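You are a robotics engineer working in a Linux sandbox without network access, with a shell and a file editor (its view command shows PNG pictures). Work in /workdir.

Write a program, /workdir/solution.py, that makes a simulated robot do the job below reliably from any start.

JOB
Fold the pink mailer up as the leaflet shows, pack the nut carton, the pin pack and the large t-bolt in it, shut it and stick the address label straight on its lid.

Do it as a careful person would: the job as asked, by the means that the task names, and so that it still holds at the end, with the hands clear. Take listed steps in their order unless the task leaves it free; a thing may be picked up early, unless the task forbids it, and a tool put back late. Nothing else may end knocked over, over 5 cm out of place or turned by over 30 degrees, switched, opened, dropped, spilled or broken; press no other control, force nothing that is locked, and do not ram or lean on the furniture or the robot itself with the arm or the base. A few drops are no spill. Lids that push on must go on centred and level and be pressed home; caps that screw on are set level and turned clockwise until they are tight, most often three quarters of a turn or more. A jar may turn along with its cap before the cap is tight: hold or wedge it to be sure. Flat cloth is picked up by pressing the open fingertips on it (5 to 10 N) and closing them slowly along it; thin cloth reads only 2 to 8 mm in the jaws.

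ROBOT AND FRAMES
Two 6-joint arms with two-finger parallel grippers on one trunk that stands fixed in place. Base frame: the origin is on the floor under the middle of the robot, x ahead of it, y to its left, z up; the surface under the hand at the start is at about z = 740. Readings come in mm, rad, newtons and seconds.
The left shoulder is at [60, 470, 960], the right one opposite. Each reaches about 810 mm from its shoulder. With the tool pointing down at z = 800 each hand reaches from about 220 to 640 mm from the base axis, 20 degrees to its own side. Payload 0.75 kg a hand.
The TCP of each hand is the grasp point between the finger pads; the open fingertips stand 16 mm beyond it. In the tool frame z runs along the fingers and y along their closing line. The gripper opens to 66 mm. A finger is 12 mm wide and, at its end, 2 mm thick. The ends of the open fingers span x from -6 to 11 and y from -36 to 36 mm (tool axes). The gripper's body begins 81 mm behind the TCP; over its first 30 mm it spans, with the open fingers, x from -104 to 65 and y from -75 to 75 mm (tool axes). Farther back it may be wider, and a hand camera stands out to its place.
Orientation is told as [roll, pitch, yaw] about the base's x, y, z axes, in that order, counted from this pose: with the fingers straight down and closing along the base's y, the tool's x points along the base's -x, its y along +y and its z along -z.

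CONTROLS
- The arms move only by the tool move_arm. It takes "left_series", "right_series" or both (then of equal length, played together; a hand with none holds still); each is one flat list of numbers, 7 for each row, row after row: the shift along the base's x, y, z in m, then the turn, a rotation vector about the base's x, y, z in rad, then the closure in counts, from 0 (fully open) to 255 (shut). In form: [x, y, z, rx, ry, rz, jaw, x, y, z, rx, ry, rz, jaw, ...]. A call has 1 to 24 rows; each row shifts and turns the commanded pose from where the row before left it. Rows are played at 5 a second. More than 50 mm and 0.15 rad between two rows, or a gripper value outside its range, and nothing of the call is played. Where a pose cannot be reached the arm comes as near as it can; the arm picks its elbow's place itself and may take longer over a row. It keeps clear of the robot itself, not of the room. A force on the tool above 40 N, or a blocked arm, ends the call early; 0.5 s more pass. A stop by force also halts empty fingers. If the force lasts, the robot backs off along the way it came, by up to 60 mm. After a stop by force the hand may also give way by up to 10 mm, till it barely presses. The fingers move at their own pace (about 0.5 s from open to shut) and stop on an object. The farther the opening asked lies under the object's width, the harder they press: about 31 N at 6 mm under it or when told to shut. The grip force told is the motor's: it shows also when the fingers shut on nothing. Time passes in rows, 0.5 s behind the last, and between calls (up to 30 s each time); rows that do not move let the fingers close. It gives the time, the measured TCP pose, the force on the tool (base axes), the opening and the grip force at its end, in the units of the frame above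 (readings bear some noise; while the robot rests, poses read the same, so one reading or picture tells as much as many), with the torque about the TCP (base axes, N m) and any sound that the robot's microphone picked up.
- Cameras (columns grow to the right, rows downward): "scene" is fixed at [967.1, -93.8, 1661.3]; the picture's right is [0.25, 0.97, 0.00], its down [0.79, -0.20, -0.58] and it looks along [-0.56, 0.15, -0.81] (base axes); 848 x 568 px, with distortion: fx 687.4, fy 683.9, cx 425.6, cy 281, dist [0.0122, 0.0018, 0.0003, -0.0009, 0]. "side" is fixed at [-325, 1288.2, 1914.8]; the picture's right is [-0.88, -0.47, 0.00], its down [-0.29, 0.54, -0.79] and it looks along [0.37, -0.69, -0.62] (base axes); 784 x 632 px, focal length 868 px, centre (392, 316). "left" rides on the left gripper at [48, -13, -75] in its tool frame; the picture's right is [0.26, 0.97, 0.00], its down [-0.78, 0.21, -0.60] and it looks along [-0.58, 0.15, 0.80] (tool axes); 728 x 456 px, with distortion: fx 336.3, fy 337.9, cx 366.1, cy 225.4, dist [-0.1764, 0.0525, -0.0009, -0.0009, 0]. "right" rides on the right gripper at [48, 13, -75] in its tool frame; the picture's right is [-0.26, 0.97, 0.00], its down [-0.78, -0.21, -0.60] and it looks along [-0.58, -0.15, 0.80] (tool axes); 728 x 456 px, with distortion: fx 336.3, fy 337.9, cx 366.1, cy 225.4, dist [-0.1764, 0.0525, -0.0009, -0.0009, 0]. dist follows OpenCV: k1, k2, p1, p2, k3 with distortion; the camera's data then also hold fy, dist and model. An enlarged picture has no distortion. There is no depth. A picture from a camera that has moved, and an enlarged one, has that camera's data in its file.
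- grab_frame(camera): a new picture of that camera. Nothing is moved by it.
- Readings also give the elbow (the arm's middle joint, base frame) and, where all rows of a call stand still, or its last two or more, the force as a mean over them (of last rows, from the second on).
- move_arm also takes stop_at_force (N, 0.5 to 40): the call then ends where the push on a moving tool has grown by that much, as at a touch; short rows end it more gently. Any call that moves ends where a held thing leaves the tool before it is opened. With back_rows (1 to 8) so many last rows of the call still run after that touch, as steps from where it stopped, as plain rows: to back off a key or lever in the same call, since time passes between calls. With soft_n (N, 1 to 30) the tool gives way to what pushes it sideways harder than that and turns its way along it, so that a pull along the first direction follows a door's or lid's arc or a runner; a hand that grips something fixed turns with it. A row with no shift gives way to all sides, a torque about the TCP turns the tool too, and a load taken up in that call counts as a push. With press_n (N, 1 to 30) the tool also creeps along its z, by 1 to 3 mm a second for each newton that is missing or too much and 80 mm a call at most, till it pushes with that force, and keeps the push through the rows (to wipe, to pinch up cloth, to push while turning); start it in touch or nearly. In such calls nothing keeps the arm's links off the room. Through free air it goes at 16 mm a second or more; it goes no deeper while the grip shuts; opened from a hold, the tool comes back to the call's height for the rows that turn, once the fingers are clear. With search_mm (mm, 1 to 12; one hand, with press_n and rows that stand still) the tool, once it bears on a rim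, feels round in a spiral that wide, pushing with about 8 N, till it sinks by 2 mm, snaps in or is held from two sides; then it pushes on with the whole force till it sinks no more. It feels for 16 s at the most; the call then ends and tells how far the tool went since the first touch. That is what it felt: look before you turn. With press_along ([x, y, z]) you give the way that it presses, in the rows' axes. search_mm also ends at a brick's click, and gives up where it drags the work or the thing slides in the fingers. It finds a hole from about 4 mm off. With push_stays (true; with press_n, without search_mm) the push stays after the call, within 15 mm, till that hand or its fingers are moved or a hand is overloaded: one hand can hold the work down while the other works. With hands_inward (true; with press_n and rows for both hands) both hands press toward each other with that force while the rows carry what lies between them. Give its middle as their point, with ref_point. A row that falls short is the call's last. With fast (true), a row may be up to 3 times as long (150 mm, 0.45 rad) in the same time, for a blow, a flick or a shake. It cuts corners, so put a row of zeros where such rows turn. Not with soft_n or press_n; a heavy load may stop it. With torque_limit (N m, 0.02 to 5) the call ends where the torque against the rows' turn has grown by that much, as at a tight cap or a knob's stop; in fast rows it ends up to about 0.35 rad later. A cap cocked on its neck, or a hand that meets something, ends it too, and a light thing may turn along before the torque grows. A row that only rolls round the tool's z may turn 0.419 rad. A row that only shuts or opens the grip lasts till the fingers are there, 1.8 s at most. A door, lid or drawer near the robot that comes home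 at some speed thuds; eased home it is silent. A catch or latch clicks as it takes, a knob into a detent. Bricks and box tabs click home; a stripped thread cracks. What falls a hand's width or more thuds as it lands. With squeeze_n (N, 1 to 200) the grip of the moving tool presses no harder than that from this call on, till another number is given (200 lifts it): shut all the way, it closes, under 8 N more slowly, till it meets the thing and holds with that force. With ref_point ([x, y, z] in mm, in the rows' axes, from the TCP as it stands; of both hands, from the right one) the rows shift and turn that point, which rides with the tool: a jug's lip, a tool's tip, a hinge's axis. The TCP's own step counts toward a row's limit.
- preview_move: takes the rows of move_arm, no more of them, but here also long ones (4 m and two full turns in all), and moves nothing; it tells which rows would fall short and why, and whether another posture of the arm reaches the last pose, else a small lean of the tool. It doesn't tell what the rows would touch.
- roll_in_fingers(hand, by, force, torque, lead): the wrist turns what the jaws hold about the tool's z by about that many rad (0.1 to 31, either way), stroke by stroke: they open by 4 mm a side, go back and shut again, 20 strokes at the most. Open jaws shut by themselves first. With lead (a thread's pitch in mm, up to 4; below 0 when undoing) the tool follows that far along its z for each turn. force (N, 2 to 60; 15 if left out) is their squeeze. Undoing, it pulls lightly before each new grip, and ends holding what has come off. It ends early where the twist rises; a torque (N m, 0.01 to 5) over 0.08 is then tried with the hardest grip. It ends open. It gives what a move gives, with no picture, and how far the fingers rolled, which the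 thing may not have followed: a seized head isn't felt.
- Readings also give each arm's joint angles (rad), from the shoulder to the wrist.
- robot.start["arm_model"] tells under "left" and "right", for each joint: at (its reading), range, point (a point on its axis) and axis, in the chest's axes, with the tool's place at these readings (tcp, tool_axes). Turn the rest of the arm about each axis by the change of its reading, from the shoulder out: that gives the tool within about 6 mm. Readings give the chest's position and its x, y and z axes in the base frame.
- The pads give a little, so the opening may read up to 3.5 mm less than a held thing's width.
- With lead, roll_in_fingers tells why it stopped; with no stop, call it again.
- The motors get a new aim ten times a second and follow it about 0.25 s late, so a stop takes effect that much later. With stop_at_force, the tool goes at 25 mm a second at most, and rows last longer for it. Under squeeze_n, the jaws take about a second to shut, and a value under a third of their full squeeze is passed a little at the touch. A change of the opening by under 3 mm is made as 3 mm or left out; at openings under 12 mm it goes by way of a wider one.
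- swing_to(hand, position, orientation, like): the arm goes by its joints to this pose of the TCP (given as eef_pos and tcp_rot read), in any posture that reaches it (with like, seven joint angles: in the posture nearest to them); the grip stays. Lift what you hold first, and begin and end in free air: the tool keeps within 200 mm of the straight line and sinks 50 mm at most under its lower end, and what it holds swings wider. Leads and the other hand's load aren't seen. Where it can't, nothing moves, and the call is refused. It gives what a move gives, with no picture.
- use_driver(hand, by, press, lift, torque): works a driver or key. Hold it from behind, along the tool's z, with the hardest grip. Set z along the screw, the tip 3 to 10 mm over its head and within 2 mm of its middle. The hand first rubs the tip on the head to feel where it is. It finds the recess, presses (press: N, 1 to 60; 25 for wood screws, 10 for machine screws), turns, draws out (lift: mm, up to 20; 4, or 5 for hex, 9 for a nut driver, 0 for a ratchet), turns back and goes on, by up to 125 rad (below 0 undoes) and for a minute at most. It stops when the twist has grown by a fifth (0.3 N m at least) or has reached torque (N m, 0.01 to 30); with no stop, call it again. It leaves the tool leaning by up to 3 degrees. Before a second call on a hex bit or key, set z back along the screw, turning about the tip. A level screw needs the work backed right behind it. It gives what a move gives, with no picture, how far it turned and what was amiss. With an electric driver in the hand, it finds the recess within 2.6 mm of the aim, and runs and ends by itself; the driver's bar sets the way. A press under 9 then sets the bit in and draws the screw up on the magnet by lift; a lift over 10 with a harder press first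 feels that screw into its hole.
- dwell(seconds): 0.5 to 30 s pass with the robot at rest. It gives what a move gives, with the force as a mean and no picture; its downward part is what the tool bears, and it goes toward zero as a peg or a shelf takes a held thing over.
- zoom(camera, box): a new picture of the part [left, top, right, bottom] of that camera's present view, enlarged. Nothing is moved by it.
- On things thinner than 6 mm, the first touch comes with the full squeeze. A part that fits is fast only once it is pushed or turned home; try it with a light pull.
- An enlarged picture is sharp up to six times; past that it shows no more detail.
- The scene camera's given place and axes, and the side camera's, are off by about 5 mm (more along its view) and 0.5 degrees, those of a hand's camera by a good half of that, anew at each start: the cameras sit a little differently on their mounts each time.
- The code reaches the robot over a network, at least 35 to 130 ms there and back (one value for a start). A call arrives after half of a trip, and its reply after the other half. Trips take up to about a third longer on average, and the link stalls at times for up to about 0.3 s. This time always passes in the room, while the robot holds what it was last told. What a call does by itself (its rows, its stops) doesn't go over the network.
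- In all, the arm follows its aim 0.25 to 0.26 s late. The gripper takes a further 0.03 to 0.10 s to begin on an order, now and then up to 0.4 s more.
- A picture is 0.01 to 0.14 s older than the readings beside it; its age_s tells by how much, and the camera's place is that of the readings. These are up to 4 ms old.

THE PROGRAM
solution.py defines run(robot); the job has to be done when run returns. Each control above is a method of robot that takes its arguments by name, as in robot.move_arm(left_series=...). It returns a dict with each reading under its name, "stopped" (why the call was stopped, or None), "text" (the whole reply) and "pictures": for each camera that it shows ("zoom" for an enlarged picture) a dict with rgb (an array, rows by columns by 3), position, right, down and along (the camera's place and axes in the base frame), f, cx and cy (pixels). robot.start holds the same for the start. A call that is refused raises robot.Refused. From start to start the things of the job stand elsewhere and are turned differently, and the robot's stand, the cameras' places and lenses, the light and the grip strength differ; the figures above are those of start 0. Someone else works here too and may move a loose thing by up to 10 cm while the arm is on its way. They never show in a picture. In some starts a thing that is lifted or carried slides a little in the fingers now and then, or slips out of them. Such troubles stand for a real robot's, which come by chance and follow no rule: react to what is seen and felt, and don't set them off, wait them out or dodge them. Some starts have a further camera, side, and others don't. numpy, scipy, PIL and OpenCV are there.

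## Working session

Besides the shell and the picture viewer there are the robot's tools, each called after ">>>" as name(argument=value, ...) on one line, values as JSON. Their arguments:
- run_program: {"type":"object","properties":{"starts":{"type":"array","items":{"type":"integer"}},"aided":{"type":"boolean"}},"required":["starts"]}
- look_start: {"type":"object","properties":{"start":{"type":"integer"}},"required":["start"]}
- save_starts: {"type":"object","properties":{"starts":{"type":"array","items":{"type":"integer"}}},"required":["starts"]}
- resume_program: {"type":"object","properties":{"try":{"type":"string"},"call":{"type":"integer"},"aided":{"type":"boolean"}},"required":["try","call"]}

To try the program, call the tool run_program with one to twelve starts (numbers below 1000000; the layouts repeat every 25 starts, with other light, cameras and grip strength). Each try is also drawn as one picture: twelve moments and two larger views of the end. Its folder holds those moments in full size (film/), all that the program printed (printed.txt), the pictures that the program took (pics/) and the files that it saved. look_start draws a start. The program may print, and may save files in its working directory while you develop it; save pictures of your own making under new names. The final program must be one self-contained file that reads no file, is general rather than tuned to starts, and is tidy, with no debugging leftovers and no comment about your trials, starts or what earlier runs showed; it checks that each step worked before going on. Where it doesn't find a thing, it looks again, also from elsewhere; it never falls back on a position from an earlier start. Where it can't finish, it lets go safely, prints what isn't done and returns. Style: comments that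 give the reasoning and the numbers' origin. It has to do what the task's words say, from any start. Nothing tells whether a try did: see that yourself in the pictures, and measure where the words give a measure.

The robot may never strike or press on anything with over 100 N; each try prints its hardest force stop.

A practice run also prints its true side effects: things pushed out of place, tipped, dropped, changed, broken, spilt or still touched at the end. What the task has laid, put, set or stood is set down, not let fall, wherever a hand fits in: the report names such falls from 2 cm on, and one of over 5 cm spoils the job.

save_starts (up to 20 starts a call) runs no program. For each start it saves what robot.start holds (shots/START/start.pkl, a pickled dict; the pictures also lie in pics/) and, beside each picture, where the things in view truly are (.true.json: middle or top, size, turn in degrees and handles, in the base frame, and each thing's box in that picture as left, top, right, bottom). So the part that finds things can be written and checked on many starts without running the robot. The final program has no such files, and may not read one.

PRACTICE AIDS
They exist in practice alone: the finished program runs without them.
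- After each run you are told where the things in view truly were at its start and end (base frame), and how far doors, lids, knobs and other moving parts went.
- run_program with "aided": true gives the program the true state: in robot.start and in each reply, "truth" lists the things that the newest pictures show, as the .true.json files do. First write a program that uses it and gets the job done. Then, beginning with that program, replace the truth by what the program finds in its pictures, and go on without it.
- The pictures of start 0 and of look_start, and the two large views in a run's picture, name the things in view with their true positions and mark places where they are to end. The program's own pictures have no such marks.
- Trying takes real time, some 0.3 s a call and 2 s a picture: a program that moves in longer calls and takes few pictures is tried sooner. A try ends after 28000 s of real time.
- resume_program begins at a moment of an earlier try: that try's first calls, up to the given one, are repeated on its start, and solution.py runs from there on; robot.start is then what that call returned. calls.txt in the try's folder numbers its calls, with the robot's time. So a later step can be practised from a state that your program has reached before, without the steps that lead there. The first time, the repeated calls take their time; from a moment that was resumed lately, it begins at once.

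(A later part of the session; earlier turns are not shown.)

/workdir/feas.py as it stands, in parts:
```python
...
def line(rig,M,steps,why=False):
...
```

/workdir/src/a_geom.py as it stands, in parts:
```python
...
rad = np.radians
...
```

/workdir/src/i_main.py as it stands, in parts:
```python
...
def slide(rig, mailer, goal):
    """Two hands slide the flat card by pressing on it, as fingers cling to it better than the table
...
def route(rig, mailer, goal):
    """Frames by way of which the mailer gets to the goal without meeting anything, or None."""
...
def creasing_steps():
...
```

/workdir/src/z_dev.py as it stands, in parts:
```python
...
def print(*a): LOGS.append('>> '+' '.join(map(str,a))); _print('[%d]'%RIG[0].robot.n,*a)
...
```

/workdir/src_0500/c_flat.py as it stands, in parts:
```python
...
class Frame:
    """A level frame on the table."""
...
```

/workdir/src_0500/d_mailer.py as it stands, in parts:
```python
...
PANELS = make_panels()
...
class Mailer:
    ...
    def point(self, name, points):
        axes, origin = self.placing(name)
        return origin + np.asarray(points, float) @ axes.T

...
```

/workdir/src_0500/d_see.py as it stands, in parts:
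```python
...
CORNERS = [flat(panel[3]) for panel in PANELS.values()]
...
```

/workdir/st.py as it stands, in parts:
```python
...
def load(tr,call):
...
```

```bash
cd /workdir; cat runs/057_start5/log.txt | cut -c1-190
```

```text
calibrated [1. 1. 3. 2. 1. 2. 2. 3. 2. 4. 3. 3. 4. 5.] [ 286.3 -155.4  740. ] 2.1
  38 located board [360.6 238.1 740. ] 89 ([361.0, 239.0, 749.0], -270.0, 0)
  46 located label [ 327.2 -542.3  740. ] 7 ([335.0, -541.0, 815.0], 8.0, 0)
  52   88s seen (285.9 -156.3 2.1) true (291 -154 2) t0 sh [0.92, 0.89]
  PLACE [320. -60.] -12
     plan mailer l ([5.0, 115.0, 0.15, 0.0, 0.0], 0.1) ([165.0, -55.0, 0.15, 0.0, 4.71], 0.5)
  71  136s seen (303.4 -110.6 -4.5) true (307 -109 -4) t0 sh [0.9, 0.91]
     plan mailer l ([5.0, 115.0, 0.15, 0.0, 5.5], 0.0) ([5.0, -115.0, 0.15, 0.9, 3.93], 0.4)
  90  168s seen (321.6 -60.4 -10.2) true (326 -58 -10) t0 sh [0.91, 0.94]
  90 == lift the left inner 1
     plan left inner l ([0.0, 0.4, 1.0], 0.4)
       felt -0.9
       felt -0.7
 110  202s seen (321.3 -58.8 -10.2) true (325 -58 -10) t0 li=17/17 sh [0.92, 0.94]
 110 == lift the right inner 1
     plan right inner r ([0.0, 0.2, -1.0], 0.1)
       felt -0.3
       felt -0.2
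 127  234s seen (315.8 -61.4 -7.9) true (320 -60 -8) t0 ri=16/16 sh [0.91, 0.93]
  PLACE [330. -40.] -24
     plan mailer l ([5.0, 115.0, 0.15, 0.0, 5.5], 0.0) ([5.0, -115.0, 0.15, -0.9, 5.5], 0.2)
 146  290s seen (324.6 -37.1 -18.8) true (328 -35 -18) t0 sh [0.89, 0.95]
     plan mailer l ([5.0, 115.0, 0.15, 0.0, 4.71], 0.0) ([5.0, -115.0, 0.15, -0.45, 5.5], 0.2)
 165  321s seen (328.9 -39.9 -22.5) true (333 -38 -22) t0 sh [0.9, 0.94]
 165 == lift the front 1
     plan front l ([-40.0, -0.4, 1.0], 0.5)
       felt 1.7
       felt 0.4
 184  355s seen (328.0 -36.7 -22.4) true (331 -36 -22) t0 front=2/? sh [0.9, 0.95]
 184 == lift the front 2
     plan front l ([-40.0, -0.4, 1.0], 0.4)
       felt 1.2
       felt 0.5
 203  389s seen (327.8 -36.9 -22.2) true (330 -36 -22) t0 front=14/? sh [0.89, 0.94]
 203 == fold the front 1
     plan front l ([-70.0, -0.2, 1.0], 0.7) ([22.0, -20.0, 0.55, 0.9, 2.36], 0.4)
 224  442s seen (328.1 -36.3 -22.7) true (331 -35 -22) t0 front=89/? lfe=-14/-13 rfe=-14/-13 sh [0.92, 0.96]
 224 == lift the left back ear 1
     plan left back ear l ([0.0, 0.6, 1.0], 1.1)
       felt -2.1
       felt -2.2
 244  475s seen (329.2 -40.0 -21.7) true (332 -39 -21) t0 lbe=10/? sh [0.91, 0.96]
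 244 == fold the left back ear 1
     plan left back ear l ([0.0, 0.4, 1.0], 1.2) ([30.0, -50.0, 0.75, 0.45, 0.0], 3.1)
 267  544s seen (331.1 -39.0 -22.5) true (334 -38 -22) t0 lbe=98/? sh [0.9, 0.96]
 267 == lift the right back ear 1
     plan right back ear r ([0.0, -0.0, 1.0], 0.0)
       felt -1.1
       felt -0.4
 287  577s seen (330.3 -39.6 -22.1) true (333 -39 -22) t0 rbe=13/13 sh [0.91, 0.96]
 287 == fold the right back ear 1
     plan right back ear r ([0.0, 0.4, -1.0], 0.4) ([30.0, 50.0, 0.35, 0.0, 0.79], 0.7)
 309  632s seen (329.8 -41.7 -22.1) true (334 -39 -22) t0 rbe=96/95 sh [0.91, 0.96]
 309 == raise the back 1
     plan back r ([-8, 44, 1], 1.8) ([-10.0, 110.0, 0.15, -0.45, 0.0], 0.1)
 327  672s seen (329.2 -42.3 -21.5) true (334 -39 -21) t0 back=21/21 lbe=98/94 sh [0.91]
     plan back r ([-8, 44, 1], 1.8)
 341  703s seen (330.9 -40.5 -21.9) true (334 -39 -22) t0 back=34/34 lbe=98/94 sh [0.88]
     plan back r ([-11.49, 44.0, 1.0], 0.2)
 354  736s seen (331.0 -40.2 -21.8) true (334 -39 -21) t0 back=44/44 lbe=98/94 sh [0.92]
 360  744s seen (331.1 -40.8 -22.0) true (335 -39 -22) t0 back=43/? rbe=96/90 sh [0.93, 0.9]
  PLACE [380. -40.] -12
     plan mailer l ([5.0, 115.0, 0.15, 0.0, 4.71], 0.0) ([-25.0, -120.0, 0.15, -0.9, 3.93], 0.6)
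 381  812s seen (383.4 -38.6 -14.4) true (387 -36 -14) t0 rbe=96/90 sh [0.93, 0.9]
     plan mailer l ([5.0, 115.0, 0.15, 0.0, 4.71], 0.0) ([5.0, -115.0, 0.15, 0.0, 4.71], 0.0)
 399  840s seen (381.6 -38.8 -12.5) true (386 -37 -12) t0 rbe=96/90 sh [0.91, 0.92]
 399 == fold the left front ear 1
     plan left front ear l ([0.2, 1.0], 0.4) ([-101.0, -54.0, -0.8, 1.0], 5.4)
 418  887s seen (384.3 -40.7 -13.4) true (387 -38 -13) t0 front=78/? lfe=93/93 rfe=-14/-10 rbe=96/90 sh [0.92, 0.89]
 418 == fold the right front ear 1
     plan right front ear r ([0.2, -1.0], 0.5) ([-101.0, 44.0, 0.8, -1.0], 1.3)
 438  938s seen (386.4 -39.4 -12.8) true (390 -37 -13) t0 front=79/? rfe=95/93 rbe=96/90 sh [0.91, 0.9]
 438 == form the box 1
     plan back l ([12, 54, -1], 5.0) ([-25.0, -130.0, 0.15, 0.0, 4.71], 0.4)
 456  979s seen (386.2 -39.1 -12.7) true (390 -37 -12) t0 back=44/44 rbe=96/90 sh [0.96]
     plan back l ([12, 54, -1], 5.1)
 470 1011s seen (386.6 -39.8 -13.1) true (391 -37 -13) t0 back=43/44 rbe=96/90 sh [0.95]
     plan back l ([12, 54, -1], 5.0)
 482 1041s seen (386.0 -38.3 -13.2) true (391 -37 -13) t0 back=43/44 rbe=96/90 sh [0.95]
     plan back l ([12, 54, -1], 4.8)
 496 1072s seen (386.4 -39.9 -13.2) true (391 -38 -13) t0 back=42/44 rbe=96/90 sh [0.96]
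     plan back l ([12, 54, -1], 4.8)
 510 1104s seen (387.6 -39.8 -13.6) true (392 -38 -13) t0 back=43/44 rbe=96/90 sh [0.96]
     plan back l ([12, 54, -1], 5.0)
 524 1135s seen (389.0 -40.6 -13.7) true (392 -38 -13) t0 back=43/44 rbe=96/90 sh [0.96]
>> form the box: the back wall does not stay up
 530 1143s seen (374.7 -49.9 -13.0) true (378 -49 -13) t0 lid=-1/? rbe=96/90 sh [0.94, 0.93]
 530 == form the box 2
     plan back r ([-2.5, 44.0, 1.0], 0.3) ([-10.0, 110.0, 0.35, -0.45, 4.71], 0.1)
 546 1173s seen (375.0 -52.1 -13.1) true (378 -50 -13) t0 rbe=96/88 sh [0.93]
     plan left wall l ([0.2, 1.0], 1.8)
 557 1202s seen (373.6 -53.1 -13.0) true (378 -51 -13) t0 lo=3/? rbe=96/88 sh [0.92]
     plan left wall l ([0.2, 1.0], 0.1)
 568 1233s seen (373.2 -53.3 -13.4) true (379 -51 -13) t0 lo=48/? rbe=96/88 sh [0.86]
     plan front l ([60.0, 0.2, 3.14], 0.1)
 572     right_front 1850 true (379 -51 -13) t0 front=80 rfe=92 ri=16 l dP [-4.3  2.9 -2.4] F [ 0. -2.  2.] op 0.0
 574     right_front 1851 true (379 -51 -13) t0 rfe=92 ri=16 l dP [ 0.6  1.  -1.7] F [ 4. -6. -3.] op 0.0
     plan left wall l ([0.3, -1.0], 2.8)
 579     roll_side 1820 true (379 -51 -13) t0 li=19 rfe=92 ri=16 l dP [-1.5  1.   0.1] F [-0. -1.  3.] op 40.0
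 583     roll_side 1823 true (379 -51 -13) t0 lt=77 li=59 rfe=92 l dP [ 3.2 -2.2  1.5] F [-2.  6.  7.] op 15.4
 585     roll_side 1824 true (379 -51 -13) t0 li=74 rfe=92 l dP [ 5.3 -5.9 15.3] F [-7. 13. 16.] op 12.4
 587     snap_tabs 1877 true (379 -51 -13) t0 li=76 rfe=92 l dP [ 5.4 -6.  15. ] F [-2.  3. 19.] op 11.9
 589     snap_tabs 1879 true (378 -51 -13) t0 li=76 rfe=92 ro=1 l dP [ 8.3 -6.7 12.3] F [1. 0. 4.] op 12.4
 591     snap_tabs 1880 true (378 -51 -13) t0 li=75 rfe=92 ro=1 l dP [ 8.3 -7.3 19.1] F [-1.  3. 30.] op 13.2
 593     snap_tabs 1885 true (378 -51 -13) t0 li=75 rfe=92 ro=1 l dP [ 8.4 -6.8 19.1] F [-2.  4. 18.] op 13.2
 595     snap_tabs 1879 true (375 -49 -12) t0 lt=86 li=82 rfe=92 ro=1 l dP [ 5.1 -4.1  9.2] F [ 5. -6.  1.] op 11.9
 597     snap_tabs 1880 true (375 -49 -12) t0 lt=83 li=85 rfe=92 ro=1 l dP [ 5.1 -5.3 14.8] F [-3.  3. 35.] op 12.4
 599     snap_tabs 1885 true (375 -49 -12) t0 lt=83 li=85 rfe=92 ro=1 l dP [ 5.4 -5.3 15.2] F [-4.  6. 18.] op 12.7
 601     snap_tabs 1879 true (375 -49 -11) t0 lt=81 rfe=92 ro=1 l dP [ 4.6 -4.5  4.8] F [ 5. -8. -1.] op 11.9
 603     snap_tabs 1880 true (375 -49 -11) t0 lt=82 rfe=92 ro=1 l dP [ 4.4 -4.4  8.1] F [-1.  2. 22.] op 12.7
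 605     snap_tabs 1885 true (375 -49 -11) t0 lt=81 rfe=92 ro=1 l dP [ 4.1 -4.5  8.1] F [ 1. -3. 12.] op 12.4
 607     roll_side 1828 true (375 -49 -11) t0 lo=59 lt=57 li=57 rfe=92 l dP [-0.8 -5.6  3.1] F [ 2. -7. -1.] op 44.0
 609     roll_side 1830 true (375 -49 -11) t0 lo=51 lt=53 li=53 rfe=92 l dP [ 2.4 -3.4 -0.8] F [ 0. -0. -4.] op 43.5
 612 1300s seen (370.4 -51.7 -11.6) true (375 -49 -11) t0 front=79/89 lo=51/? rbe=96/88 sh [0.85]
     plan front l ([40.0, 0.2, 1.57], 2.3)
 616     right_front 1850 true (375 -49 -11) t0 rfe=92 ri=16 l dP [-0.6  3.3 -2.2] F [ 1. -1.  2.] op 0.0
 618     right_front 1851 true (375 -49 -11) t0 rfe=92 ri=16 l dP [-0.2  1.2 -2.7] F [ 4. -6. -3.] op 0.0
     plan left wall l ([0.3, -1.0], 4.2)
 621     roll_side 1820 true (375 -49 -11) t0 lo=50 lt=55 li=55 rfe=92 l dP [-2.3  0.8 -0. ] F [-0. -0.  3.] op 46.2
 625     roll_side 1823 true (375 -50 -12) t0 lbe=94 lt=66 li=77 rfe=92 l dP [ 2.6 -1.1  0.9] F [-1.  5.  5.] op 15.1
 627     roll_side 1824 true (375 -51 -11) t0 lt=74 li=104 rfe=92 l dP [ 4.1 -3.7  8.4] F [-3.  8.  6.] op 7.8
 629     snap_tabs 1877 true (375 -51 -12) t0 lt=78 li=102 rfe=92 l dP [ 3.8 -3.   6.6] F [ 4. -5.  9.] op 5.4
 631     snap_tabs 1879 true (374 -50 -11) t0 lt=81 li=99 rfe=92 l dP [ 0.4 -1.9  1.5] F [-0.  1.  0.] op 5.7
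   ! call 632 heard: click, click
 633     snap_tabs 1880 true (374 -50 -11) t0 rfe=92 l dP [ 0.1 -2.3  9.1] F [-2.  3. 27.] op 5.7
 635     snap_tabs 1882 true (374 -50 -11) t0 rfe=92 l dP [ 0.4 -2.3  9.2] F [-8. 11. 24.] op 5.4
 642 1346s seen (370.6 -51.7 -11.5) true (376 -52 -11) t0 front=90/86 sh [0.95]
     plan right wall r ([-0.0, 1.0], 1.5)
 653 1377s seen (370.8 -54.2 -12.3) true (376 -53 -12) t0 front=90/86 ro=49/? sh [0.9]
     plan right wall r ([-0.0, 1.0], 2.4)
 656     roll_side 1820 true (376 -53 -12) t0 front=86 ri=19 r dP [-2.3  0.6  0.2] F [1. 1. 3.] op 38.9
 660     roll_side 1823 true (376 -53 -12) t0 rbe=95 rt=101 ri=34 r dP [ 3.4  0.6 -0.6] F [-4. -6.  6.] op 15.4
 662     roll_side 1824 true (376 -53 -12) t0 rbe=93 rt=103 ri=58 r dP [ 5.9  3.4 13.9] F [-10. -15.  26.] op 14.0
 664     snap_tabs 1877 true (376 -53 -12) t0 rbe=92 rt=101 ri=60 r dP [ 6.8  3.  14.3] F [-2. -4. 28.] op 13.8
 666     snap_tabs 1879 true (376 -53 -12) t0 rbe=92 rt=102 ri=60 r dP [6.3 3.6 9.1] F [-5. -7. 16.] op 14.3
 668     snap_tabs 1880 true (376 -53 -12) t0 rt=102 ri=59 r dP [ 7.1  4.6 11.4] F [-1. -2. 33.] op 16.7
 670     snap_tabs 1885 true (376 -53 -12) t0 rt=102 ri=59 r dP [ 7.1  4.6 11.4] F [ 1. -1. 21.] op 16.5
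 672     snap_tabs 1879 true (375 -54 -13) t0 rt=95 ri=70 r dP [4.8 3.  3. ] F [5. 6. 0.] op 14.6
 674     snap_tabs 1880 true (375 -54 -13) t0 rt=94 ri=71 r dP [4.2 3.7 9.4] F [-1. -2. 37.] op 15.1
 676     snap_tabs 1885 true (375 -54 -13) t0 rt=94 ri=71 r dP [4.5 3.2 9.4] F [-3. -3. 19.] op 15.1
 678     snap_tabs 1879 true (374 -54 -13) t0 rt=81 r dP [2.6 0.8 0.3] F [5. 5. 0.] op 11.9
 680     snap_tabs 1880 true (374 -54 -13) t0 rt=77 ri=97 r dP [ 2.1  1.1 -1.9] F [ 2.  2. 18.] op 11.6
 682     snap_tabs 1885 true (374 -55 -13) t0 rt=74 ri=104 r dP [ 0.9 -2.6 -2.4] F [ 5.  5. -4.] op 10.5
 684     roll_side 1828 true (374 -55 -13) t0 rt=73 ri=102 r dP [2.  1.1 0.5] F [ 4.  6. -3.] op 43.7
 686     roll_side 1830 true (374 -55 -13) t0 front=86 rt=55 ri=57 r dP [3.8 2.7 0.7] F [-1.  1. -4.] op 43.7
 689 1424s seen (372.7 -56.1 -13.4) true (375 -55 -13) t0 front=90/86 rfe=95/88 ro=49/? sh [0.94]
     plan front r ([40.0, 0.4, 1.57], 2.9)
 692     right_front 1850 true (375 -55 -13) t0 front=86 ro=51 ri=57 r dP [-2.1 -4.7 -2.5] F [1. 1. 3.] op 0.0
 694     right_front 1851 true (375 -55 -13) t0 front=86 ri=57 r dP [2.1 2.6 1.9] F [ 2.  2. -3.] op 0.0
     plan right wall r ([-0.0, 1.0], 4.6)
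 697     roll_side 1820 true (375 -55 -13) t0 ro=51 rt=56 ri=57 r dP [-1.2 -1.3 -1. ] F [-0.  1.  2.] op 46.4
 701     roll_side 1823 true (375 -55 -13) t0 rbe=94 rt=74 ri=74 r dP [ 0.7 -0.3 -2.3] F [-3. -5.  2.] op 14.9
 703     roll_side 1824 true (375 -55 -13) t0 rbe=93 rt=86 ri=80 r dP [ 3.1  2.4 11.1] F [-10. -13.  21.] op 12.7
 705     snap_tabs 1877 true (375 -55 -13) t0 rbe=93 rt=85 ri=82 r dP [ 3.   2.  10.5] F [-2. -4. 23.] op 11.9
 707     snap_tabs 1879 true (375 -55 -13) t0 rbe=93 rt=84 ri=83 r dP [4.1 2.4 5.8] F [-4. -6.  9.] op 12.7
 709     snap_tabs 1880 true (375 -56 -13) t0 rt=84 ri=96 r dP [-2.5 -0.6 -8.2] F [ 3.  3. 17.] op 5.9
 711     snap_tabs 1885 true (375 -56 -13) t0 rt=83 ri=95 r dP [0.3 0.1 0.6] F [ 1.  1. -4.] op 9.5
 713     snap_tabs 1879 true (375 -55 -13) t1 rt=84 ri=95 r dP [ 1.3 -1.3 -1.2] F [1. 1. 0.] op 5.7
   ! call 714 heard: click, click
 715     snap_tabs 1880 true (375 -55 -13) t0 r dP [ 1.  -1.   2.1] F [-0. -0. 31.] op 5.7
 717     snap_tabs 1882 true (375 -55 -13) t0 r dP [ 1.  -1.   1.5] F [-5. -7. 20.] op 5.4
 730 1484s seen (370.1 -55.7 -11.9) true (374 -54 -12) t0 lid=0/? sh [0.95, 0.94]
  PLACE [370. -56.] -12
 730 == pack the nut carton 1
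 732 located nut carton [361.  237.6 752. ] 90 ([361.0, 239.0, 760.0], -270.0, 0)
     plan nut carton l ([0.3, -1.0, 0.0], 2.0)
 734 located nut carton [358.8 236.1 752. ] 90 ([361.0, 239.0, 760.0], -270.0, 0)
      shift [-1.5  2.2  0. ]
 736     carry 1944 true (374 -54 -12) t0 l dP [-1.   1.7 -1.5] F [-0. -1.  3.] op 52.1
 740     carry 1946 true (374 -54 -12) t0 l dP [ 2.5 -1.5 -1.1] F [-2.  2.  3.] op 29.4
 742     carry 1949 true (374 -54 -12) t0 l dP [ 1.8 -0.8 -0.4] F [-0. -1. -5.] op 29.4
 747     carry 1954 true (374 -54 -12) t0 l dP [-2.   3.   1.5] F [1. 0. 1.] op 29.4
 750     carry 1956 true (374 -54 -12) t0 l dP [-1.2  1.2 -1. ] F [-3.  6.  2.] op 35.4
 752     carry 1958 true (374 -54 -12) t0 l dP [ 1.6 -2.1 -0.6] F [ 0. -1. -4.] op 35.4
 753 located nut carton [370.3 -53.7 741.6] -12 ([376.0, -50.0, 750.0], -12.0, 0)
      shift [-2.1  2.   0. ]
 757 1521s seen (370.3 -55.7 -12.3) true (374 -54 -12) t0 sh [0.87, 0.86]
 757 == pack the pin pack 1
 759 located pin pack [430.2 241.2 752. ] 90 ([431.0, 243.0, 761.0], -270.0, 0)
     plan pin pack l ([0.5, -1.0, 0.0], 7.0)
 761 located pin pack [429.2 240.4 752. ] 90 ([431.0, 243.0, 761.0], -270.0, 0)
      shift [-0.8  0.9  0. ]
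 763     carry 1944 true (374 -54 -12) t0 l dP [0.1 0.1 1.5] F [-1.  2.  2.] op 41.6
 767     carry 1946 true (374 -54 -12) t0 l dP [ 0.4 -0.3 -0.3] F [-2.  1.  2.] op 20.0
 769     carry 1949 true (374 -54 -12) t0 l dP [ 0.3 -0.7 -0.4] F [ 1. -1. -4.] op 19.7
 775     carry 1954 true (374 -54 -12) t0 l dP [-0.5 -1.   5.8] F [-3.  9.  3.] op 19.7
 778     carry 1956 true (372 -54 -12) t0 l dP [0.6 0.1 1. ] F [-1.  3.  3.] op 25.7
 780     carry 1958 true (371 -53 -13) t0 l dP [-0.3  2.9 -6.4] F [ 1. -2. -4.] op 25.7
 781 located pin pack [363.  -91.8 741.6] -13 ([367.0, -89.0, 751.0], -12.0, 0)
      shift [-1.4  2.2  0. ]
 785 1563s seen (367.1 -54.8 -13.3) true (371 -53 -13) t0 sh [0.81, 0.75]
 785 == pack the large t-bolt 1
 787 located large t-bolt [291.7 235.2 752. ] 90 ([291.0, 238.0, 760.0], -270.0, 0)
     plan large t-bolt l ([0.4, -1.0, 0.0], 1.0)
 789 located large t-bolt [289.7 234.9 752. ] 90 ([291.0, 238.0, 760.0], -270.0, 0)
      shift [-0.3  2.   0. ]
 791     carry 1944 true (371 -53 -13) t0 l dP [-1.   2.  -0.6] F [ 1. -0.  3.] op 38.6
 795     carry 1946 true (371 -53 -13) t0 l dP [ 2.2 -2.9  1.3] F [-3.  3.  3.] op 14.9
 797     carry 1949 true (371 -53 -13) t0 l dP [ 1.3 -3.5  0.8] F [ 0. -0. -6.] op 14.9
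 802     carry 1954 true (371 -53 -13) t0 l dP [-1.7  0.2  3.6] F [ 0. -1.  1.] op 14.9
 805     carry 1956 true (371 -53 -13) t0 l dP [ 0.6 -1.8  2.7] F [-3.  7.  3.] op 21.9
 807     carry 1958 true (371 -53 -13) t0 l dP [ 0.1 -1.8  0. ] F [ 1. -1. -4.] op 21.9
 808 located large t-bolt [380.6 -17.7 741.6] -15 ([385.0, -14.0, 750.0], -14.0, 0)
      shift [ 2.6 -0.7  0. ]
>> Giving up: the mailer does not look as it should. Not done: fold the flap, fold the left wing, fold the right wing, lower the lid, shut the lid, stick the label on, press the label down
```

```bash
cd /workdir; ls -l --time-style=full-iso runs/057_start*/log.txt runs/057_start*/film.png solution.py | awk '{print $7,$9}'; ls -l --time-style=full-iso runs/057_start5/pics | awk '{print $7,$9}' | sed -n '2p;40p;80p;120p;160p;200p;$p'; cat runs/057_start4/log.txt | cut -c1-190 | tail -42; grep -v "plan\|  felt" runs/057_start6/log.txt | head -12
```

```text
00:00:00.000000000 runs/057_start0/film.png
10:17:17.405253418 runs/057_start0/log.txt
00:00:00.000000000 runs/057_start1/film.png
10:15:36.013217991 runs/057_start1/log.txt
00:00:00.000000000 runs/057_start2/film.png
10:14:01.331256974 runs/057_start2/log.txt
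00:00:00.000000000 runs/057_start4/film.png
10:23:16.630190276 runs/057_start4/log.txt
00:00:00.000000000 runs/057_start5/film.png
10:43:48.106872684 runs/057_start5/log.txt
00:00:00.000000000 runs/057_start6/film.png
10:06:46.616447085 runs/057_start6/log.txt
10:01:50.655540456 solution.py
00:00:00.000000000 000_left.json
00:00:00.000000000 040_right.json
00:00:00.000000000 173_zoom.json
00:00:00.000000000 399_zoom.json
00:00:00.000000000 611_zoom.json
00:00:00.000000000 671_zoom.json
00:00:00.000000000 880_scene.png
       felt 0.4
       felt -0.5
 188  384s seen (329.1 -28.7 -25.5) true (323 -29 -26) t0 rbe=13/13 ri=24/20 sh [0.88, 0.94]
 188 == fold the right back ear 1
     plan right back ear r ([0.0, 0.4, -1.0], 0.4) ([30.0, 50.0, 0.35, 0.0, 0.79], 0.6)
 210  441s seen (329.4 -29.6 -25.3) true (324 -30 -26) t0 rbe=94/94 ri=24/20 sh [0.9, 0.95]
 210 == raise the back 1
     plan back r ([-8, 44, 1], 1.8) ([-10.0, 110.0, 0.15, -0.45, 3.14], 0.1)
 228  481s seen (330.4 -31.3 -24.3) true (325 -32 -25) t0 back=21/21 lbe=98/95 rbe=94/90 sh [0.91]
     plan back r ([-8, 44, 1], 1.8)
 242  514s seen (333.2 -31.1 -24.0) true (326 -32 -24) t0 back=34/33 lbe=98/94 rbe=94/90 sh [0.89]
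     plan back r ([-11.78, 44.0, 1.0], 0.2)
 255  548s seen (335.2 -31.3 -22.9) true (329 -32 -23) t0 back=44/44 lbe=98/94 rbe=94/90 sh [0.91]
 261  555s seen (334.9 -32.3 -23.0) true (329 -33 -23) t0 back=44/? rbe=94/90 ri=24/20 sh [0.92, 0.9]
  PLACE [380. -10.] 0
     plan mailer l ([5.0, 115.0, 0.15, 0.0, 0.0], 0.1) ([20.0, -60.0, 0.35, -0.45, 0.0], 5.6)
 281  605s seen (379.0 -5.7 -6.0) true (373 -7 -6) t0 rbe=94/89 ri=24/20 sh [0.86, 0.91]
     plan mailer l ([5.0, 115.0, 0.15, 0.0, 4.71], 0.0) ([5.0, -115.0, 0.15, 0.0, 4.71], 0.0)
 300  636s seen (386.6 -9.6 -2.1) true (381 -10 -3) t0 rbe=94/89 ri=24/20 sh [0.84, 0.89]
     plan mailer l ([5.0, 115.0, 0.15, 0.0, 4.71], 0.0) ([5.0, -115.0, 0.15, 0.0, 4.71], 0.0)
 319  667s seen (378.1 -9.5 -0.7) true (372 -9 -1) t0 lbe=98/94 rbe=94/89 ri=24/20 sh [0.85, 0.9]
 319 == fold the left front ear 1
     plan left front ear l ([0.2, 1.0], 0.4) ([-101.0, -44.0, -0.8, 1.0], 1.6)
 340  719s seen (382.5 -13.3 -2.7) true (377 -13 -3) t0 front=80/? lfe=91/94 rbe=94/89 ri=24/20 sh [0.85, 0.89]
 340 == fold the right front ear 1
     plan right front ear r ([0.2, -1.0], 0.4) ([-101.0, 44.0, 0.8, -1.0], 1.5)
 361  772s seen (386.0 -9.7 -1.1) true (381 -9 -1) t0 front=80/? lbe=98/94 rfe=91/93 rbe=94/89 ri=24/20 sh [0.87, 0.89]
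 361 == form the box 1
     plan back r ([-1.13, 44.0, -1.0], 0.3) ([-10.0, 110.0, 0.35, -0.45, 0.0], 0.2)
 377  804s seen (386.2 -9.0 -1.4) true (380 -10 -2) t0 back=90/85 lbe=98/94 rbe=94/88 ri=24/20 sh [0.91]
     plan left wall l ([0.1, -1.0], 0.6)
 387  836s seen (386.5 -0.1 -0.3) true (380 -13 0) t0 back=90/85 lbe=98/94 lo=46/? rbe=94/90 ri=24/20 sh [0.82]
     plan front l ([60.0, 0.2, 1.57], 0.1)
 390     right_front 1850 true (380 -13 0) t0 front=79 back=85 lfe=93 lo=37 rfe=93 ri=20 l dP [-2.3  5.3 -3.1] F [ 0. -0.  2.] op 0.0
 392     right_front 1851 true (380 -13 0) t0 back=85 lfe=93 rfe=93 ri=20 l dP [-2.4  3.5 -1.9] F [ 1. -0. -4.] op 0.0
     plan left wall l ([0.2, -1.0], 0.9)
 395     roll_side 1820 true (380 -13 0) t0 back=85 li=21 rfe=93 ri=20 l dP [-2.4 -0.   0.3] F [ 1. -0.  2.] op 40.0
 400     roll_side 1823 true (384 -18 0) t0 lfe=116 lbe=100 li=14 rfe=93 l dP [ 1.9 -6.9 10.8] F [-6.  8. 16.] op 14.7
   ! call 401 stopped in row 7 (left hand): the force on the tool passed its limit at 40 N (the readings are from after the stop); the commanded
   trouble in roll_side 1824 ('l dP [0. 0. 0.] F [ 3. -5.  0.] op 12.8', array([380.7,  63.8, 800.8])) ('r dP [  7.1 -10.5  -1.2] F [ 0.  1. -0.] op 0.9', array([ 423.1, -102.8,  779.6]))
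>> form the box: a move was stopped: stopped in row 7 (left hand): the force on the tool passed its limit at 40 N (the readings are from after the stop); the commanded pose is now the measur
>> Giving up: the mailer does not look as it should. Not done: form the box, pack the nut carton, pack the pin pack, pack the large t-bolt, fold the flap, fold the left wing, fold the right 
calibrated [1. 3. 4. 2. 4. 1. 1. 7. 3. 4. 5. 2. 1. 3.] [ 302.3 -114.5  740. ] -3.7
  38 located board [311.8 274.5 740. ] 94 ([310.0, 271.0, 749.0], -86.0, 0)
  46 located label [ 341.1 -461.2  740. ] 39 ([338.0, -461.0, 815.0], 39.0, 0)
  52   87s seen (301.7 -114.4 -3.8) true (299 -116 -3) t0 sh [0.94, 0.94]
  PLACE [ 302. -114.] -4
  52 == lift the left inner 1
  72  131s seen (302.8 -113.9 -4.1) true (299 -116 -4) t0 li=18/17 sh [0.94, 0.95]
  72 == lift the right inner 1
  89  164s seen (298.3 -115.8 -2.3) true (295 -118 -2) t0 ri=17/17 sh [0.93, 0.93]
  PLACE [ 298. -116.] -2
  89 == lift the front 1
>> lift the front: the hands cannot get at the front
```

```bash
cd /workdir; cat runs/057_start0/log.txt | cut -c1-150 | sed 's/; the commanded.*//' | head -75; ls runs/057_start5/*.jpg | head -60 | xargs -n1 basename | tr '\n' ' '
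```

```text
calibrated [4. 2. 3. 4. 2. 3. 2. 2. 3. 4. 7. 3. 4. 4.] [359.    2.2 740. ] -3.0
  37 located board [425.2 401.5 740. ] 150 ([427.0, 401.0, 749.0], -30.0, 0)
  45 located label [ 297.8 -317.4  740. ] 14 ([299.0, -318.0, 815.0], 14.0, 0)
  51   79s seen (358.6 1.6 -3.0) true (361 2 -3) t0 sh [0.89, 0.94]
  PLACE [380.   0.] 0
     plan mailer l ([5.0, 115.0, 0.15, 0.0, 4.71], 0.0) ([5.0, -115.0, 0.15, 0.0, 4.71], 0.0)
  70  139s seen (380.6 1.0 -0.7) true (383 1 -1) t0 sh [0.89, 0.93]
  70 == lift the left inner 1
     plan left inner l ([0.0, 0.2, -1.0], 0.2)
       felt 1.3
       felt 1.2
  88  172s seen (380.6 0.5 -0.6) true (383 1 -1) t0 li=20/19 sh [0.86, 0.93]
  88 == lift the right inner 1
     plan right inner r ([0.0, -0.6, -1.0], 8.1)
       felt 8.8
       felt -1.1
>> lift the right inner: the right inner does not lie where it should
 101  196s seen (381.1 1.5 -0.7) true (383 1 -1) t0 ri=0/0 sh [0.87, 0.94]
 101 == lift the right inner 2
     plan right inner r ([0.0, -0.8, -1.0], 7.2)
       felt 3.4
       felt -1.1
>> lift the right inner: the fingers miss the edge of the right inner
 132  245s seen (380.5 0.8 -0.6) true (383 0 -1) t0 ri=-1/0 sh [0.88, 0.94]
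 132 == lift the right inner 3
     plan right inner r ([0.0, -0.8, -1.0], 8.0)
       felt 3.2
       felt -1.2
>> lift the right inner: the fingers miss the edge of the right inner
 164  295s seen (380.7 -0.7 -0.5) true (383 -1 0) t0 ri=-1/0 sh [0.88, 0.94]
  PLACE [370.  10.] 4
     plan mailer l ([5.0, 115.0, 0.15, 0.0, 4.71], 0.0) ([5.0, -115.0, 0.15, 0.0, 4.71], 0.0)
 183  346s seen (372.8 10.0 3.4) true (375 10 4) t0 sh [0.89, 0.94]
 183 == lift the right inner 4
     plan right inner r ([0.0, -0.0, 1.0], 2.4)
       felt 1.0
       felt 0.9
 204  382s seen (373.1 10.9 3.7) true (375 10 4) t0 ri=17/18 sh [0.9, 0.91]
 204 == lift the front 1
     plan front l ([-40.0, -0.2, -1.0], 0.1)
       felt 1.3
       felt 1.1
 224  413s seen (375.4 10.0 3.4) true (377 10 4) t0 front=6/? sh [0.89, 0.91]
 224 == lift the front 2
     plan front l ([-40.0, -0.2, -1.0], 0.1)
       felt 1.1
       felt 1.6
 242  443s seen (377.6 7.2 3.5) true (380 7 4) t0 front=16/? sh [0.91, 0.91]
 242 == fold the front 1
     plan front r ([35.0, 0.2, -1.0], 0.3) ([22.0, 50.0, 0.55, -0.9, 5.5], 0.5)
 264  514s seen (377.8 7.8 4.1) true (380 8 4) t0 front=89/? lfe=-11/-12 rfe=-9/-12 sh [0.93, 0.92]
 264 == lift the left back ear 1
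     plan left back ear l ([0.0, 0.8, 1.0], 1.0)
       felt -0.8
       felt 0.2
 285  551s seen (390.1 -5.3 10.8) true (392 -6 11) t0 lbe=2/? sh [0.93, 0.92]
 285 == lift the left back ear 2
     plan left back ear l ([0.0, 0.8, 1.0], 1.9)
       felt -0.5
       felt -0.2
 306  588s seen (395.6 -12.0 14.2) true (399 -12 14) t0 lbe=2/? sh [0.92, 0.93]
 306 == lift the left back ear 3
     plan left back ear l ([0.0, 0.8, 1.0], 2.7)
       felt 0.0
       felt 0.3
 327  624s seen (404.7 -20.7 18.1) true (407 -20 18) t0 lbe=1/? sh [0.92, 0.93]
 327 == lift the left back ear 4
     plan left back ear l ([0.0, 0.8, 1.0], 4.2)
       felt 0.2
       felt 0.2
   ! call 340 stopped in row 3 (left hand): the held thing left the tool
>> lift the left back ear: the fingers miss the edge of the left back ear
 359  673s seen (402.8 -22.2 17.0) true (406 -22 17) t0 lbe=0/? sh [0.91, 0.92]
 359 == lift the left back ear 5
     plan left back ear l ([0.0, 0.8, 1.0], 4.1)
s_0572_right_front_scene.jpg s_0574_right_front_scene.jpg s_0579_roll_side_scene.jpg s_0583_roll_side_scene.jpg s_0585_roll_side_scene.jpg s_0587_snap_tabs_scene.jpg s_0589_snap_tabs_scene.jpg s_0591_snap_tabs_scene.jpg s_0593_snap_tabs_scene.jpg s_0595_snap_tabs_scene.jpg s_0597_snap_tabs_scene.jpg s_0599_snap_tabs_scene.jpg s_0601_snap_tabs_scene.jpg s_0603_snap_tabs_scene.jpg s_0605_snap_tabs_scene.jpg s_0607_roll_side_scene.jpg s_0609_roll_side_scene.jpg s_0616_right_front_scene.jpg s_0618_right_front_scene.jpg s_0621_roll_side_scene.jpg s_0625_roll_side_scene.jpg s_0627_roll_side_scene.jpg s_0629_snap_tabs_scene.jpg s_0631_snap_tabs_scene.jpg s_0633_snap_tabs_scene.jpg s_0635_snap_tabs_scene.jpg s_0656_roll_side_scene.jpg s_0660_roll_side_scene.jpg s_0662_roll_side_scene.jpg s_0664_snap_tabs_scene.jpg s_0666_snap_tabs_scene.jpg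 s_0668_snap_tabs_scene.jpg s_0670_snap_tabs_scene.jpg s_0672_snap_tabs_scene.jpg s_0674_snap_tabs_scene.jpg s_0676_snap_tabs_scene.jpg s_0678_snap_tabs_scene.jpg s_0680_snap_tabs_scene.jpg s_0682_snap_tabs_scene.jpg s_0684_roll_side_scene.jpg s_0686_roll_side_scene.jpg s_0692_right_front_scene.jpg s_0694_right_front_scene.jpg s_0697_roll_side_scene.jpg s_0701_roll_side_scene.jpg s_0703_roll_side_scene.jpg s_0705_snap_tabs_scene.jpg s_0707_snap_tabs_scene.jpg s_0709_snap_tabs_scene.jpg s_0711_snap_tabs_scene.jpg s_0713_snap_tabs_scene.jpg s_0715_snap_tabs_scene.jpg s_0717_snap_tabs_scene.jpg s_0736_carry_scene.jpg s_0740_carry_scene.jpg s_0742_carry_scene.jpg s_0747_carry_scene.jpg s_0750_carry_scene.jpg s_0752_carry_scene.jpg s_0763_carry_scene.jpg 
```

```bash
cd /workdir
sed -n '/^CELL/,$p' src/e_things.py | head -150; cat > room.py <<'E'
from st import *
def draw(rig,M,name='v/a.png'):
    im=np.full((700,1300,3),255,np.uint8); px=lambda p:np.c_[650-p[:,1],p[:,0]-100].astype(int)
    for p in px(rig.room.points): cv2.circle(im,tuple(map(int,p)),2,(0,0,0),-1)
    for n,c in zip(PANELS,CORNERS): cv2.polylines(im,[px(M.point(n,c))],True,(255,0,255))
    cv2.imwrite(name,cv2.resize(im,None,fx=.6,fy=.6,interpolation=cv2.INTER_AREA))
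if __name__=='__main__': draw(*load(sys.argv[1],int(sys.argv[2])))
E
rm -f v/a.png; python3 room.py 057_start6 52
```

```text
CELL = 2.5
CELLS = np.stack(np.meshgrid(np.arange(130, 760, CELL), np.arange(-720, 720, CELL), indexing='ij'), -1)


def on_cells(z):
    return np.dstack([CELLS, np.full(CELLS.shape[:2], z)])


def convex(pixels):
    """The hull of the pixels as OpenCV wants it for drawing to a sixteenth of a pixel."""
    return cv2.convexHull(np.round(16 * pixels.clip(-3000, 3000)).astype(np.int32))


class View:
    """A picture from a hand that is at `way`. For each colour it holds 1 where a pixel has it, -1
    where it has not, and 0 where the fingers are."""

    def __init__(self, camera, way):
        self.camera = camera = camera.plain()
        self.scale = camera.focal[0] / (camera.place[2] - TABLE)
        light, magenta, blue = colours(camera.rgb, 1.0).transpose(2, 0, 1)
        free = (camera.rgb.max(2) > 0).astype(np.uint8)
        for finger in finger_solids(way):
            cv2.fillConvexPoly(free, convex(camera.project(finger)), 0, shift=4)

        def above(values, limit, span):
            return np.clip((values - limit) / span, -1, 1)

        def square(mm):
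            return np.ones((int(mm * self.scale) | 1,) * 2, np.uint8)

        # Wood has blue at about -0.48 and grey things within 0.16 of 0. The board is 0.11 more magenta
        # than the table, and it and the feeder are 0.5 to 1.1 darker than the brightest thing nearby.
        plain = np.minimum(above(-magenta, -0.22, 0.08), above(magenta, -0.27, 0.08))
        grey = np.minimum(plain, above(-np.abs(blue - 0.04), -0.28, 0.1))
        wood = np.minimum(plain, above(-blue, 0.24, 0.1))
        shade = cv2.dilate(light, square(90)) - light
        table = np.median(np.append(magenta[(wood > 0.5) & (shade < 0.3) & (free > 0)], -0.08))
        brown = above((magenta - table) / 0.11 + shade / 0.8, 1.1, 0.4)
        # The white panel on the carton, inside its blue rim, must not pass for steel.
        carton = above(blue, 0.28, 0.12)
        steel = np.minimum(above(light, 3.9, 0.3), -cv2.morphologyEx(carton, cv2.MORPH_CLOSE, square(30)))
        self.colours = {name: (free * values).astype(np.float32) for name, values in dict(
            blue=carton, yellow=above(-magenta, 0.27, 0.08), grey=grey,
            steel=np.minimum(grey, steel), brown=np.minimum(wood, brown), wood=wood,
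            white=np.minimum(grey, above(-shade, -0.42, 0.2)), dark=np.minimum(grey, above(shade, 0.42, 0.2))).items()}

    def from_above(self, colour, z):
        points = on_cells(z)
        return np.nan_to_num(sample(self.colours[colour], self.camera.project(points)))

    def match(self, thing, frame):
        """Square millimetres of the thing that have its colours less those that have not, and all of them."""
        parts = [self.camera.project(frame(corners)) for _, corners in thing.parts]
        low = np.floor(np.vstack(parts).min(0)).clip(-400, 1200).astype(int)
        high = np.ceil(np.vstack(parts).max(0)).clip(-400, 1200).astype(int) + 1
        mask = np.zeros((high - low)[::-1], np.uint8)
        for i, pixels in enumerate(parts):
            cv2.fillConvexPoly(mask, convex(pixels - low), i + 1, shift=4)
        (x0, y0), (x1, y1) = (np.clip(corner, 0, self.camera.rgb.shape[1::-1]) for corner in (low, high))
        shown, total = mask[y0 - low[1]:y1 - low[1], x0 - low[0]:x1 - low[0]], vec(0, 0)
        for i, (colour, _) in enumerate(thing.parts):
            if colour:
                total[1] += (mask == i + 1).sum()
                if x1 > x0 and y1 > y0:
                    total[0] += self.colours[colour][y0:y1, x0:x1][shown == i + 1].sum()
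        return total / self.scale ** 2


def mosaic(views, colour, z):
    layers = [view.from_above(colour, z) for view in views]
    return np.sum(layers, 0) / np.abs(layers).sum(0).clip(1)


def search(thing, views, level, allowed):
    """The best place for a thing among the allowed cells. Its colour counts against it in a rim round
    it, so that large things of the same colour do not pass for it."""
    reach = int(np.linalg.norm(thing.rims[:, :2], axis=1).max() / CELL) + 7
    masks = np.zeros((2 * reach + 1,) * 2, np.uint8)
    for i, (_, corners) in enumerate(thing.parts):
        cv2.fillConvexPoly(masks, convex(corners[:, 1::-1] / CELL + reach), i + 1, shift=4)
    rim = cv2.dilate(masks, np.ones((13, 13))).astype(bool) & ~cv2.dilate(masks, np.ones((5, 5))).astype(bool)
    patterns = {}
    for i, (colour, _) in enumerate(thing.parts):
        if colour:
            patterns[colour] = patterns.get(colour, 0) + np.float32(masks == i + 1)
    patterns[thing.parts[0][0]] -= np.float32(0.7 * rim * sum(p.sum() for p in patterns.values()) / rim.sum())
    maps = {colour: mosaic(views, colour, level + 1.7 * thing.middle[2]) for colour in patterns}
    best = -np.inf, None
    for yaw in range(0, 360, 10):
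        spin = cv2.getRotationMatrix2D((reach, reach), yaw, 1)
        score = sum(cv2.filter2D(maps[colour], -1, cv2.warpAffine(pattern, spin, masks.shape), borderType=cv2.BORDER_CONSTANT)
                    for colour, pattern in patterns.items())
        cell = np.unravel_index(np.where(allowed, score, -np.inf).argmax(), score.shape)
        if score[cell] > best[0]:
            best = score[cell], Frame(*CELLS[cell], rad(yaw), level)
    return best[1]


def refine(thing, views, frame):
    """The thing's frame near a guess, and the share of it that has its colours in the best picture."""
    def varied(x):
        return Frame(*(frame.origin[:2] + x[:2]), frame.yaw + x[2] / 50, frame.origin[2])

    views = [view for view in views if view.camera.shows(frame(thing.rims)).any()]
    if not views:
        return frame, 0.0
    for step in (4, 1.5):
        frame = varied(climb(lambda x: sum(view.match(thing, varied(x))[0] for view in views), 3, step, 0.2))
    return frame, max(hit / (area + 1) for hit, area in (view.match(thing, frame) for view in views))


def cell_of(points):
    return (points[:, :2] - CELLS[0, 0]) / CELL


def footprint(points):
    cells = np.zeros(CELLS.shape[:2], np.uint8)
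    return cv2.fillConvexPoly(cells, convex(cell_of(points)[:, ::-1]), 1, shift=4)


def find_clutter(views, known):
    """The cells beyond the work where no picture shows bare table, save for the known things: the leaflet."""
    wood = np.array([view.from_above('wood', TABLE) for view in views])
    bare = cv2.morphologyEx(np.uint8(wood.max(0) > 0.5), cv2.MORPH_OPEN, np.ones((5, 5)))
    taken = (wood.min(0) < -0.5) & (bare == 0) & (CELLS[..., 0] > 480) & (np.abs(CELLS[..., 1]) < 370)
    for points in known:
        taken &= footprint(points) == 0
    return cv2.morphologyEx(np.uint8(taken), cv2.MORPH_OPEN, np.ones((11, 11)))


class Room:
    """All that the hands and the mailer have to keep clear of. frames tells where the things stand."""

    def __init__(self, frames, clutter=np.zeros(CELLS.shape[:2], np.uint8)):
        self.frames, self.clutter = frames, clutter
        solids = [frame(thing.rims) for thing, frame in frames.items()]
        # The clutter is taken for a wall on its near side, leaning back less than the leaflet does.
        wall = [(CELLS[column.argmax(), 0, 0] + 0.2 * z, y, TABLE + z) for column, y in zip(clutter.T[::8], CELLS[0, ::8, 1])
                if column.any() for z in range(0, 300, 30)]
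        self.points = np.vstack([PLATE, np.reshape(wall, (-1, 3)), *solids])
        low = [footprint(points[points[:, 2] < TABLE + 70]) for points in solids]
        self.gaps = [CELL * cv2.distanceTransform(np.uint8(cells == 0), cv2.DIST_L2, 5).clip(max=999)
                     for cells in (sum(low, 0 * clutter), clutter)]

    def having(self, thing, frame):
        return Room({**self.frames, thing: frame}, self.clutter)

    def without(self, *things):
        return Room({thing: frame for thing, frame in self.frames.items() if thing not in things}, self.clutter)
```

View /workdir/v/a.png

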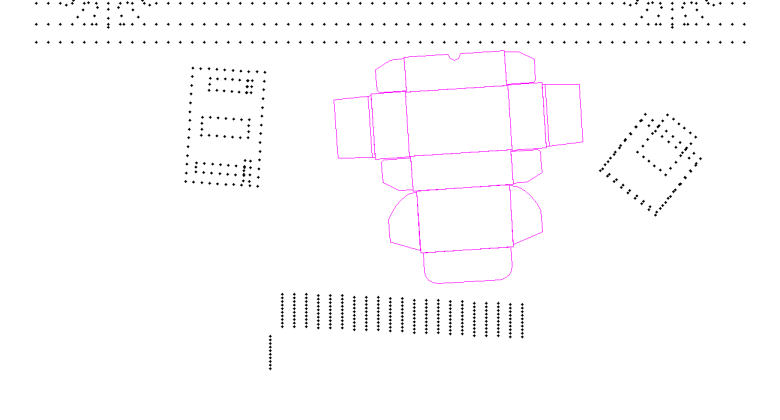

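```bash
cd /workdir; sed -n '/def without/,$p' src/e_things.py; cat > t8.py <<'E'
from st import *
rig,M=load('057_start6',89)
fr=[Frame(x,y,rad(w)) for x in range(300,421,10) for y in range(-200,101,20) for w in range(-48,49,8)]
ok=[f for f in fr if route(rig,M,f)]
print(len(ok))
for w in range(-48,49,8):
    print(w,{y:[int(f.origin[0]) for f in ok if round(np.degrees(f.yaw))==w and f.origin[1]==y][-1:] for y in range(-160,41,40)})
S=creasing_steps()
for x,y,w in ((310,-80,0),(320,-80,-24),(320,-80,24),(330,-80,-32),(330,-80,32),(330,-40,-32),(330,-40,32),(340,-40,-40),(340,-80,40)):
    print(x,y,w,bool(route(rig,M,Frame(x,y,rad(w)))),line(rig,Mailer(Frame(x,y,rad(w)),M.angles),S[2:]))
E
python3 t8.py
```

```text
    def without(self, *things):
        return Room({thing: frame for thing, frame in self.frames.items() if thing not in things}, self.clutter)

    def gap(self, points):
        """How far the points are from the things and the clutter, seen from above."""
        height = points[:, 2:] - TABLE
        return min(gaps[tuple(np.round(cell_of(p)).astype(int).clip(0, np.subtract(gaps.shape, 1)).T)].min()
                   for gaps, p in zip(self.gaps, (points[height[:, 0] < 85], points - height * (0.2, 0, 0))))
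417
-48 {-160: [], -120: [320], -80: [370], -40: [360], 0: [360], 40: [360]}
-40 {-160: [], -120: [350], -80: [350], -40: [350], 0: [350], 40: [340]}
-32 {-160: [350], -120: [340], -80: [330], -40: [330], 0: [330], 40: []}
-24 {-160: [330], -120: [320], -80: [320], -40: [320], 0: [320], 40: []}
-16 {-160: [320], -120: [320], -80: [320], -40: [310], 0: [], 40: []}
-8 {-160: [320], -120: [320], -80: [310], -40: [310], 0: [], 40: []}
0 {-160: [300], -120: [320], -80: [320], -40: [310], 0: [], 40: []}
8 {-160: [], -120: [320], -80: [310], -40: [310], 0: [], 40: []}
16 {-160: [], -120: [320], -80: [310], -40: [310], 0: [], 40: []}
24 {-160: [], -120: [320], -80: [320], -40: [310], 0: [], 40: []}
32 {-160: [], -120: [330], -80: [330], -40: [320], 0: [320], 40: []}
40 {-160: [340], -120: [340], -80: [340], -40: [340], 0: [], 40: []}
48 {-160: [360], -120: [360], -80: [350], -40: [350], 0: [], 40: []}
310 -80 0 True lf X | ff X | llbe 1.6 | flbe 4.1 | lrbe 0.0 | frbe 1.5 | rb 4.3/1.9
320 -80 -24 True lf 0.9 | ff 1.0 | llbe 2.1 | flbe 4.3 | lrbe 0.0 | frbe 0.7 | rb X/1.9
320 -80 24 True lf 0.3 | ff 1.3 | llbe 1.6 | flbe 2.7 | lrbe 0.1 | frbe 2.4 | rb 2.0/3.2
330 -80 -32 True lf 0.0 | ff 1.1 | llbe 2.2 | flbe 5.3 | lrbe 0.0 | frbe 0.9 | rb X/2.0
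330 -80 32 True lf 0.1 | ff 1.2 | llbe 0.8 | flbe 2.4 | lrbe 0.1 | frbe 3.0 | rb 2.5/4.8
330 -40 -32 True lf 0.1 | ff 0.9 | llbe 1.1 | flbe 4.4 | lrbe 0.0 | frbe 0.9 | rb X/1.9
330 -40 32 False lf 0.1 | ff 1.0 | llbe 2.4 | flbe 1.0 | lrbe 0.4 | frbe 3.8 | rb 1.9/6.0
340 -40 -40 True lf 0.2 | ff 0.9 | llbe 1.3 | flbe 3.0 | lrbe 0.0 | frbe 1.0 | rb X/1.9
340 -80 40 True lf 0.1 | ff 0.8 | llbe 0.3 | flbe 2.1 | lrbe 0.1 | frbe 2.8 | rb 3.1/X
```

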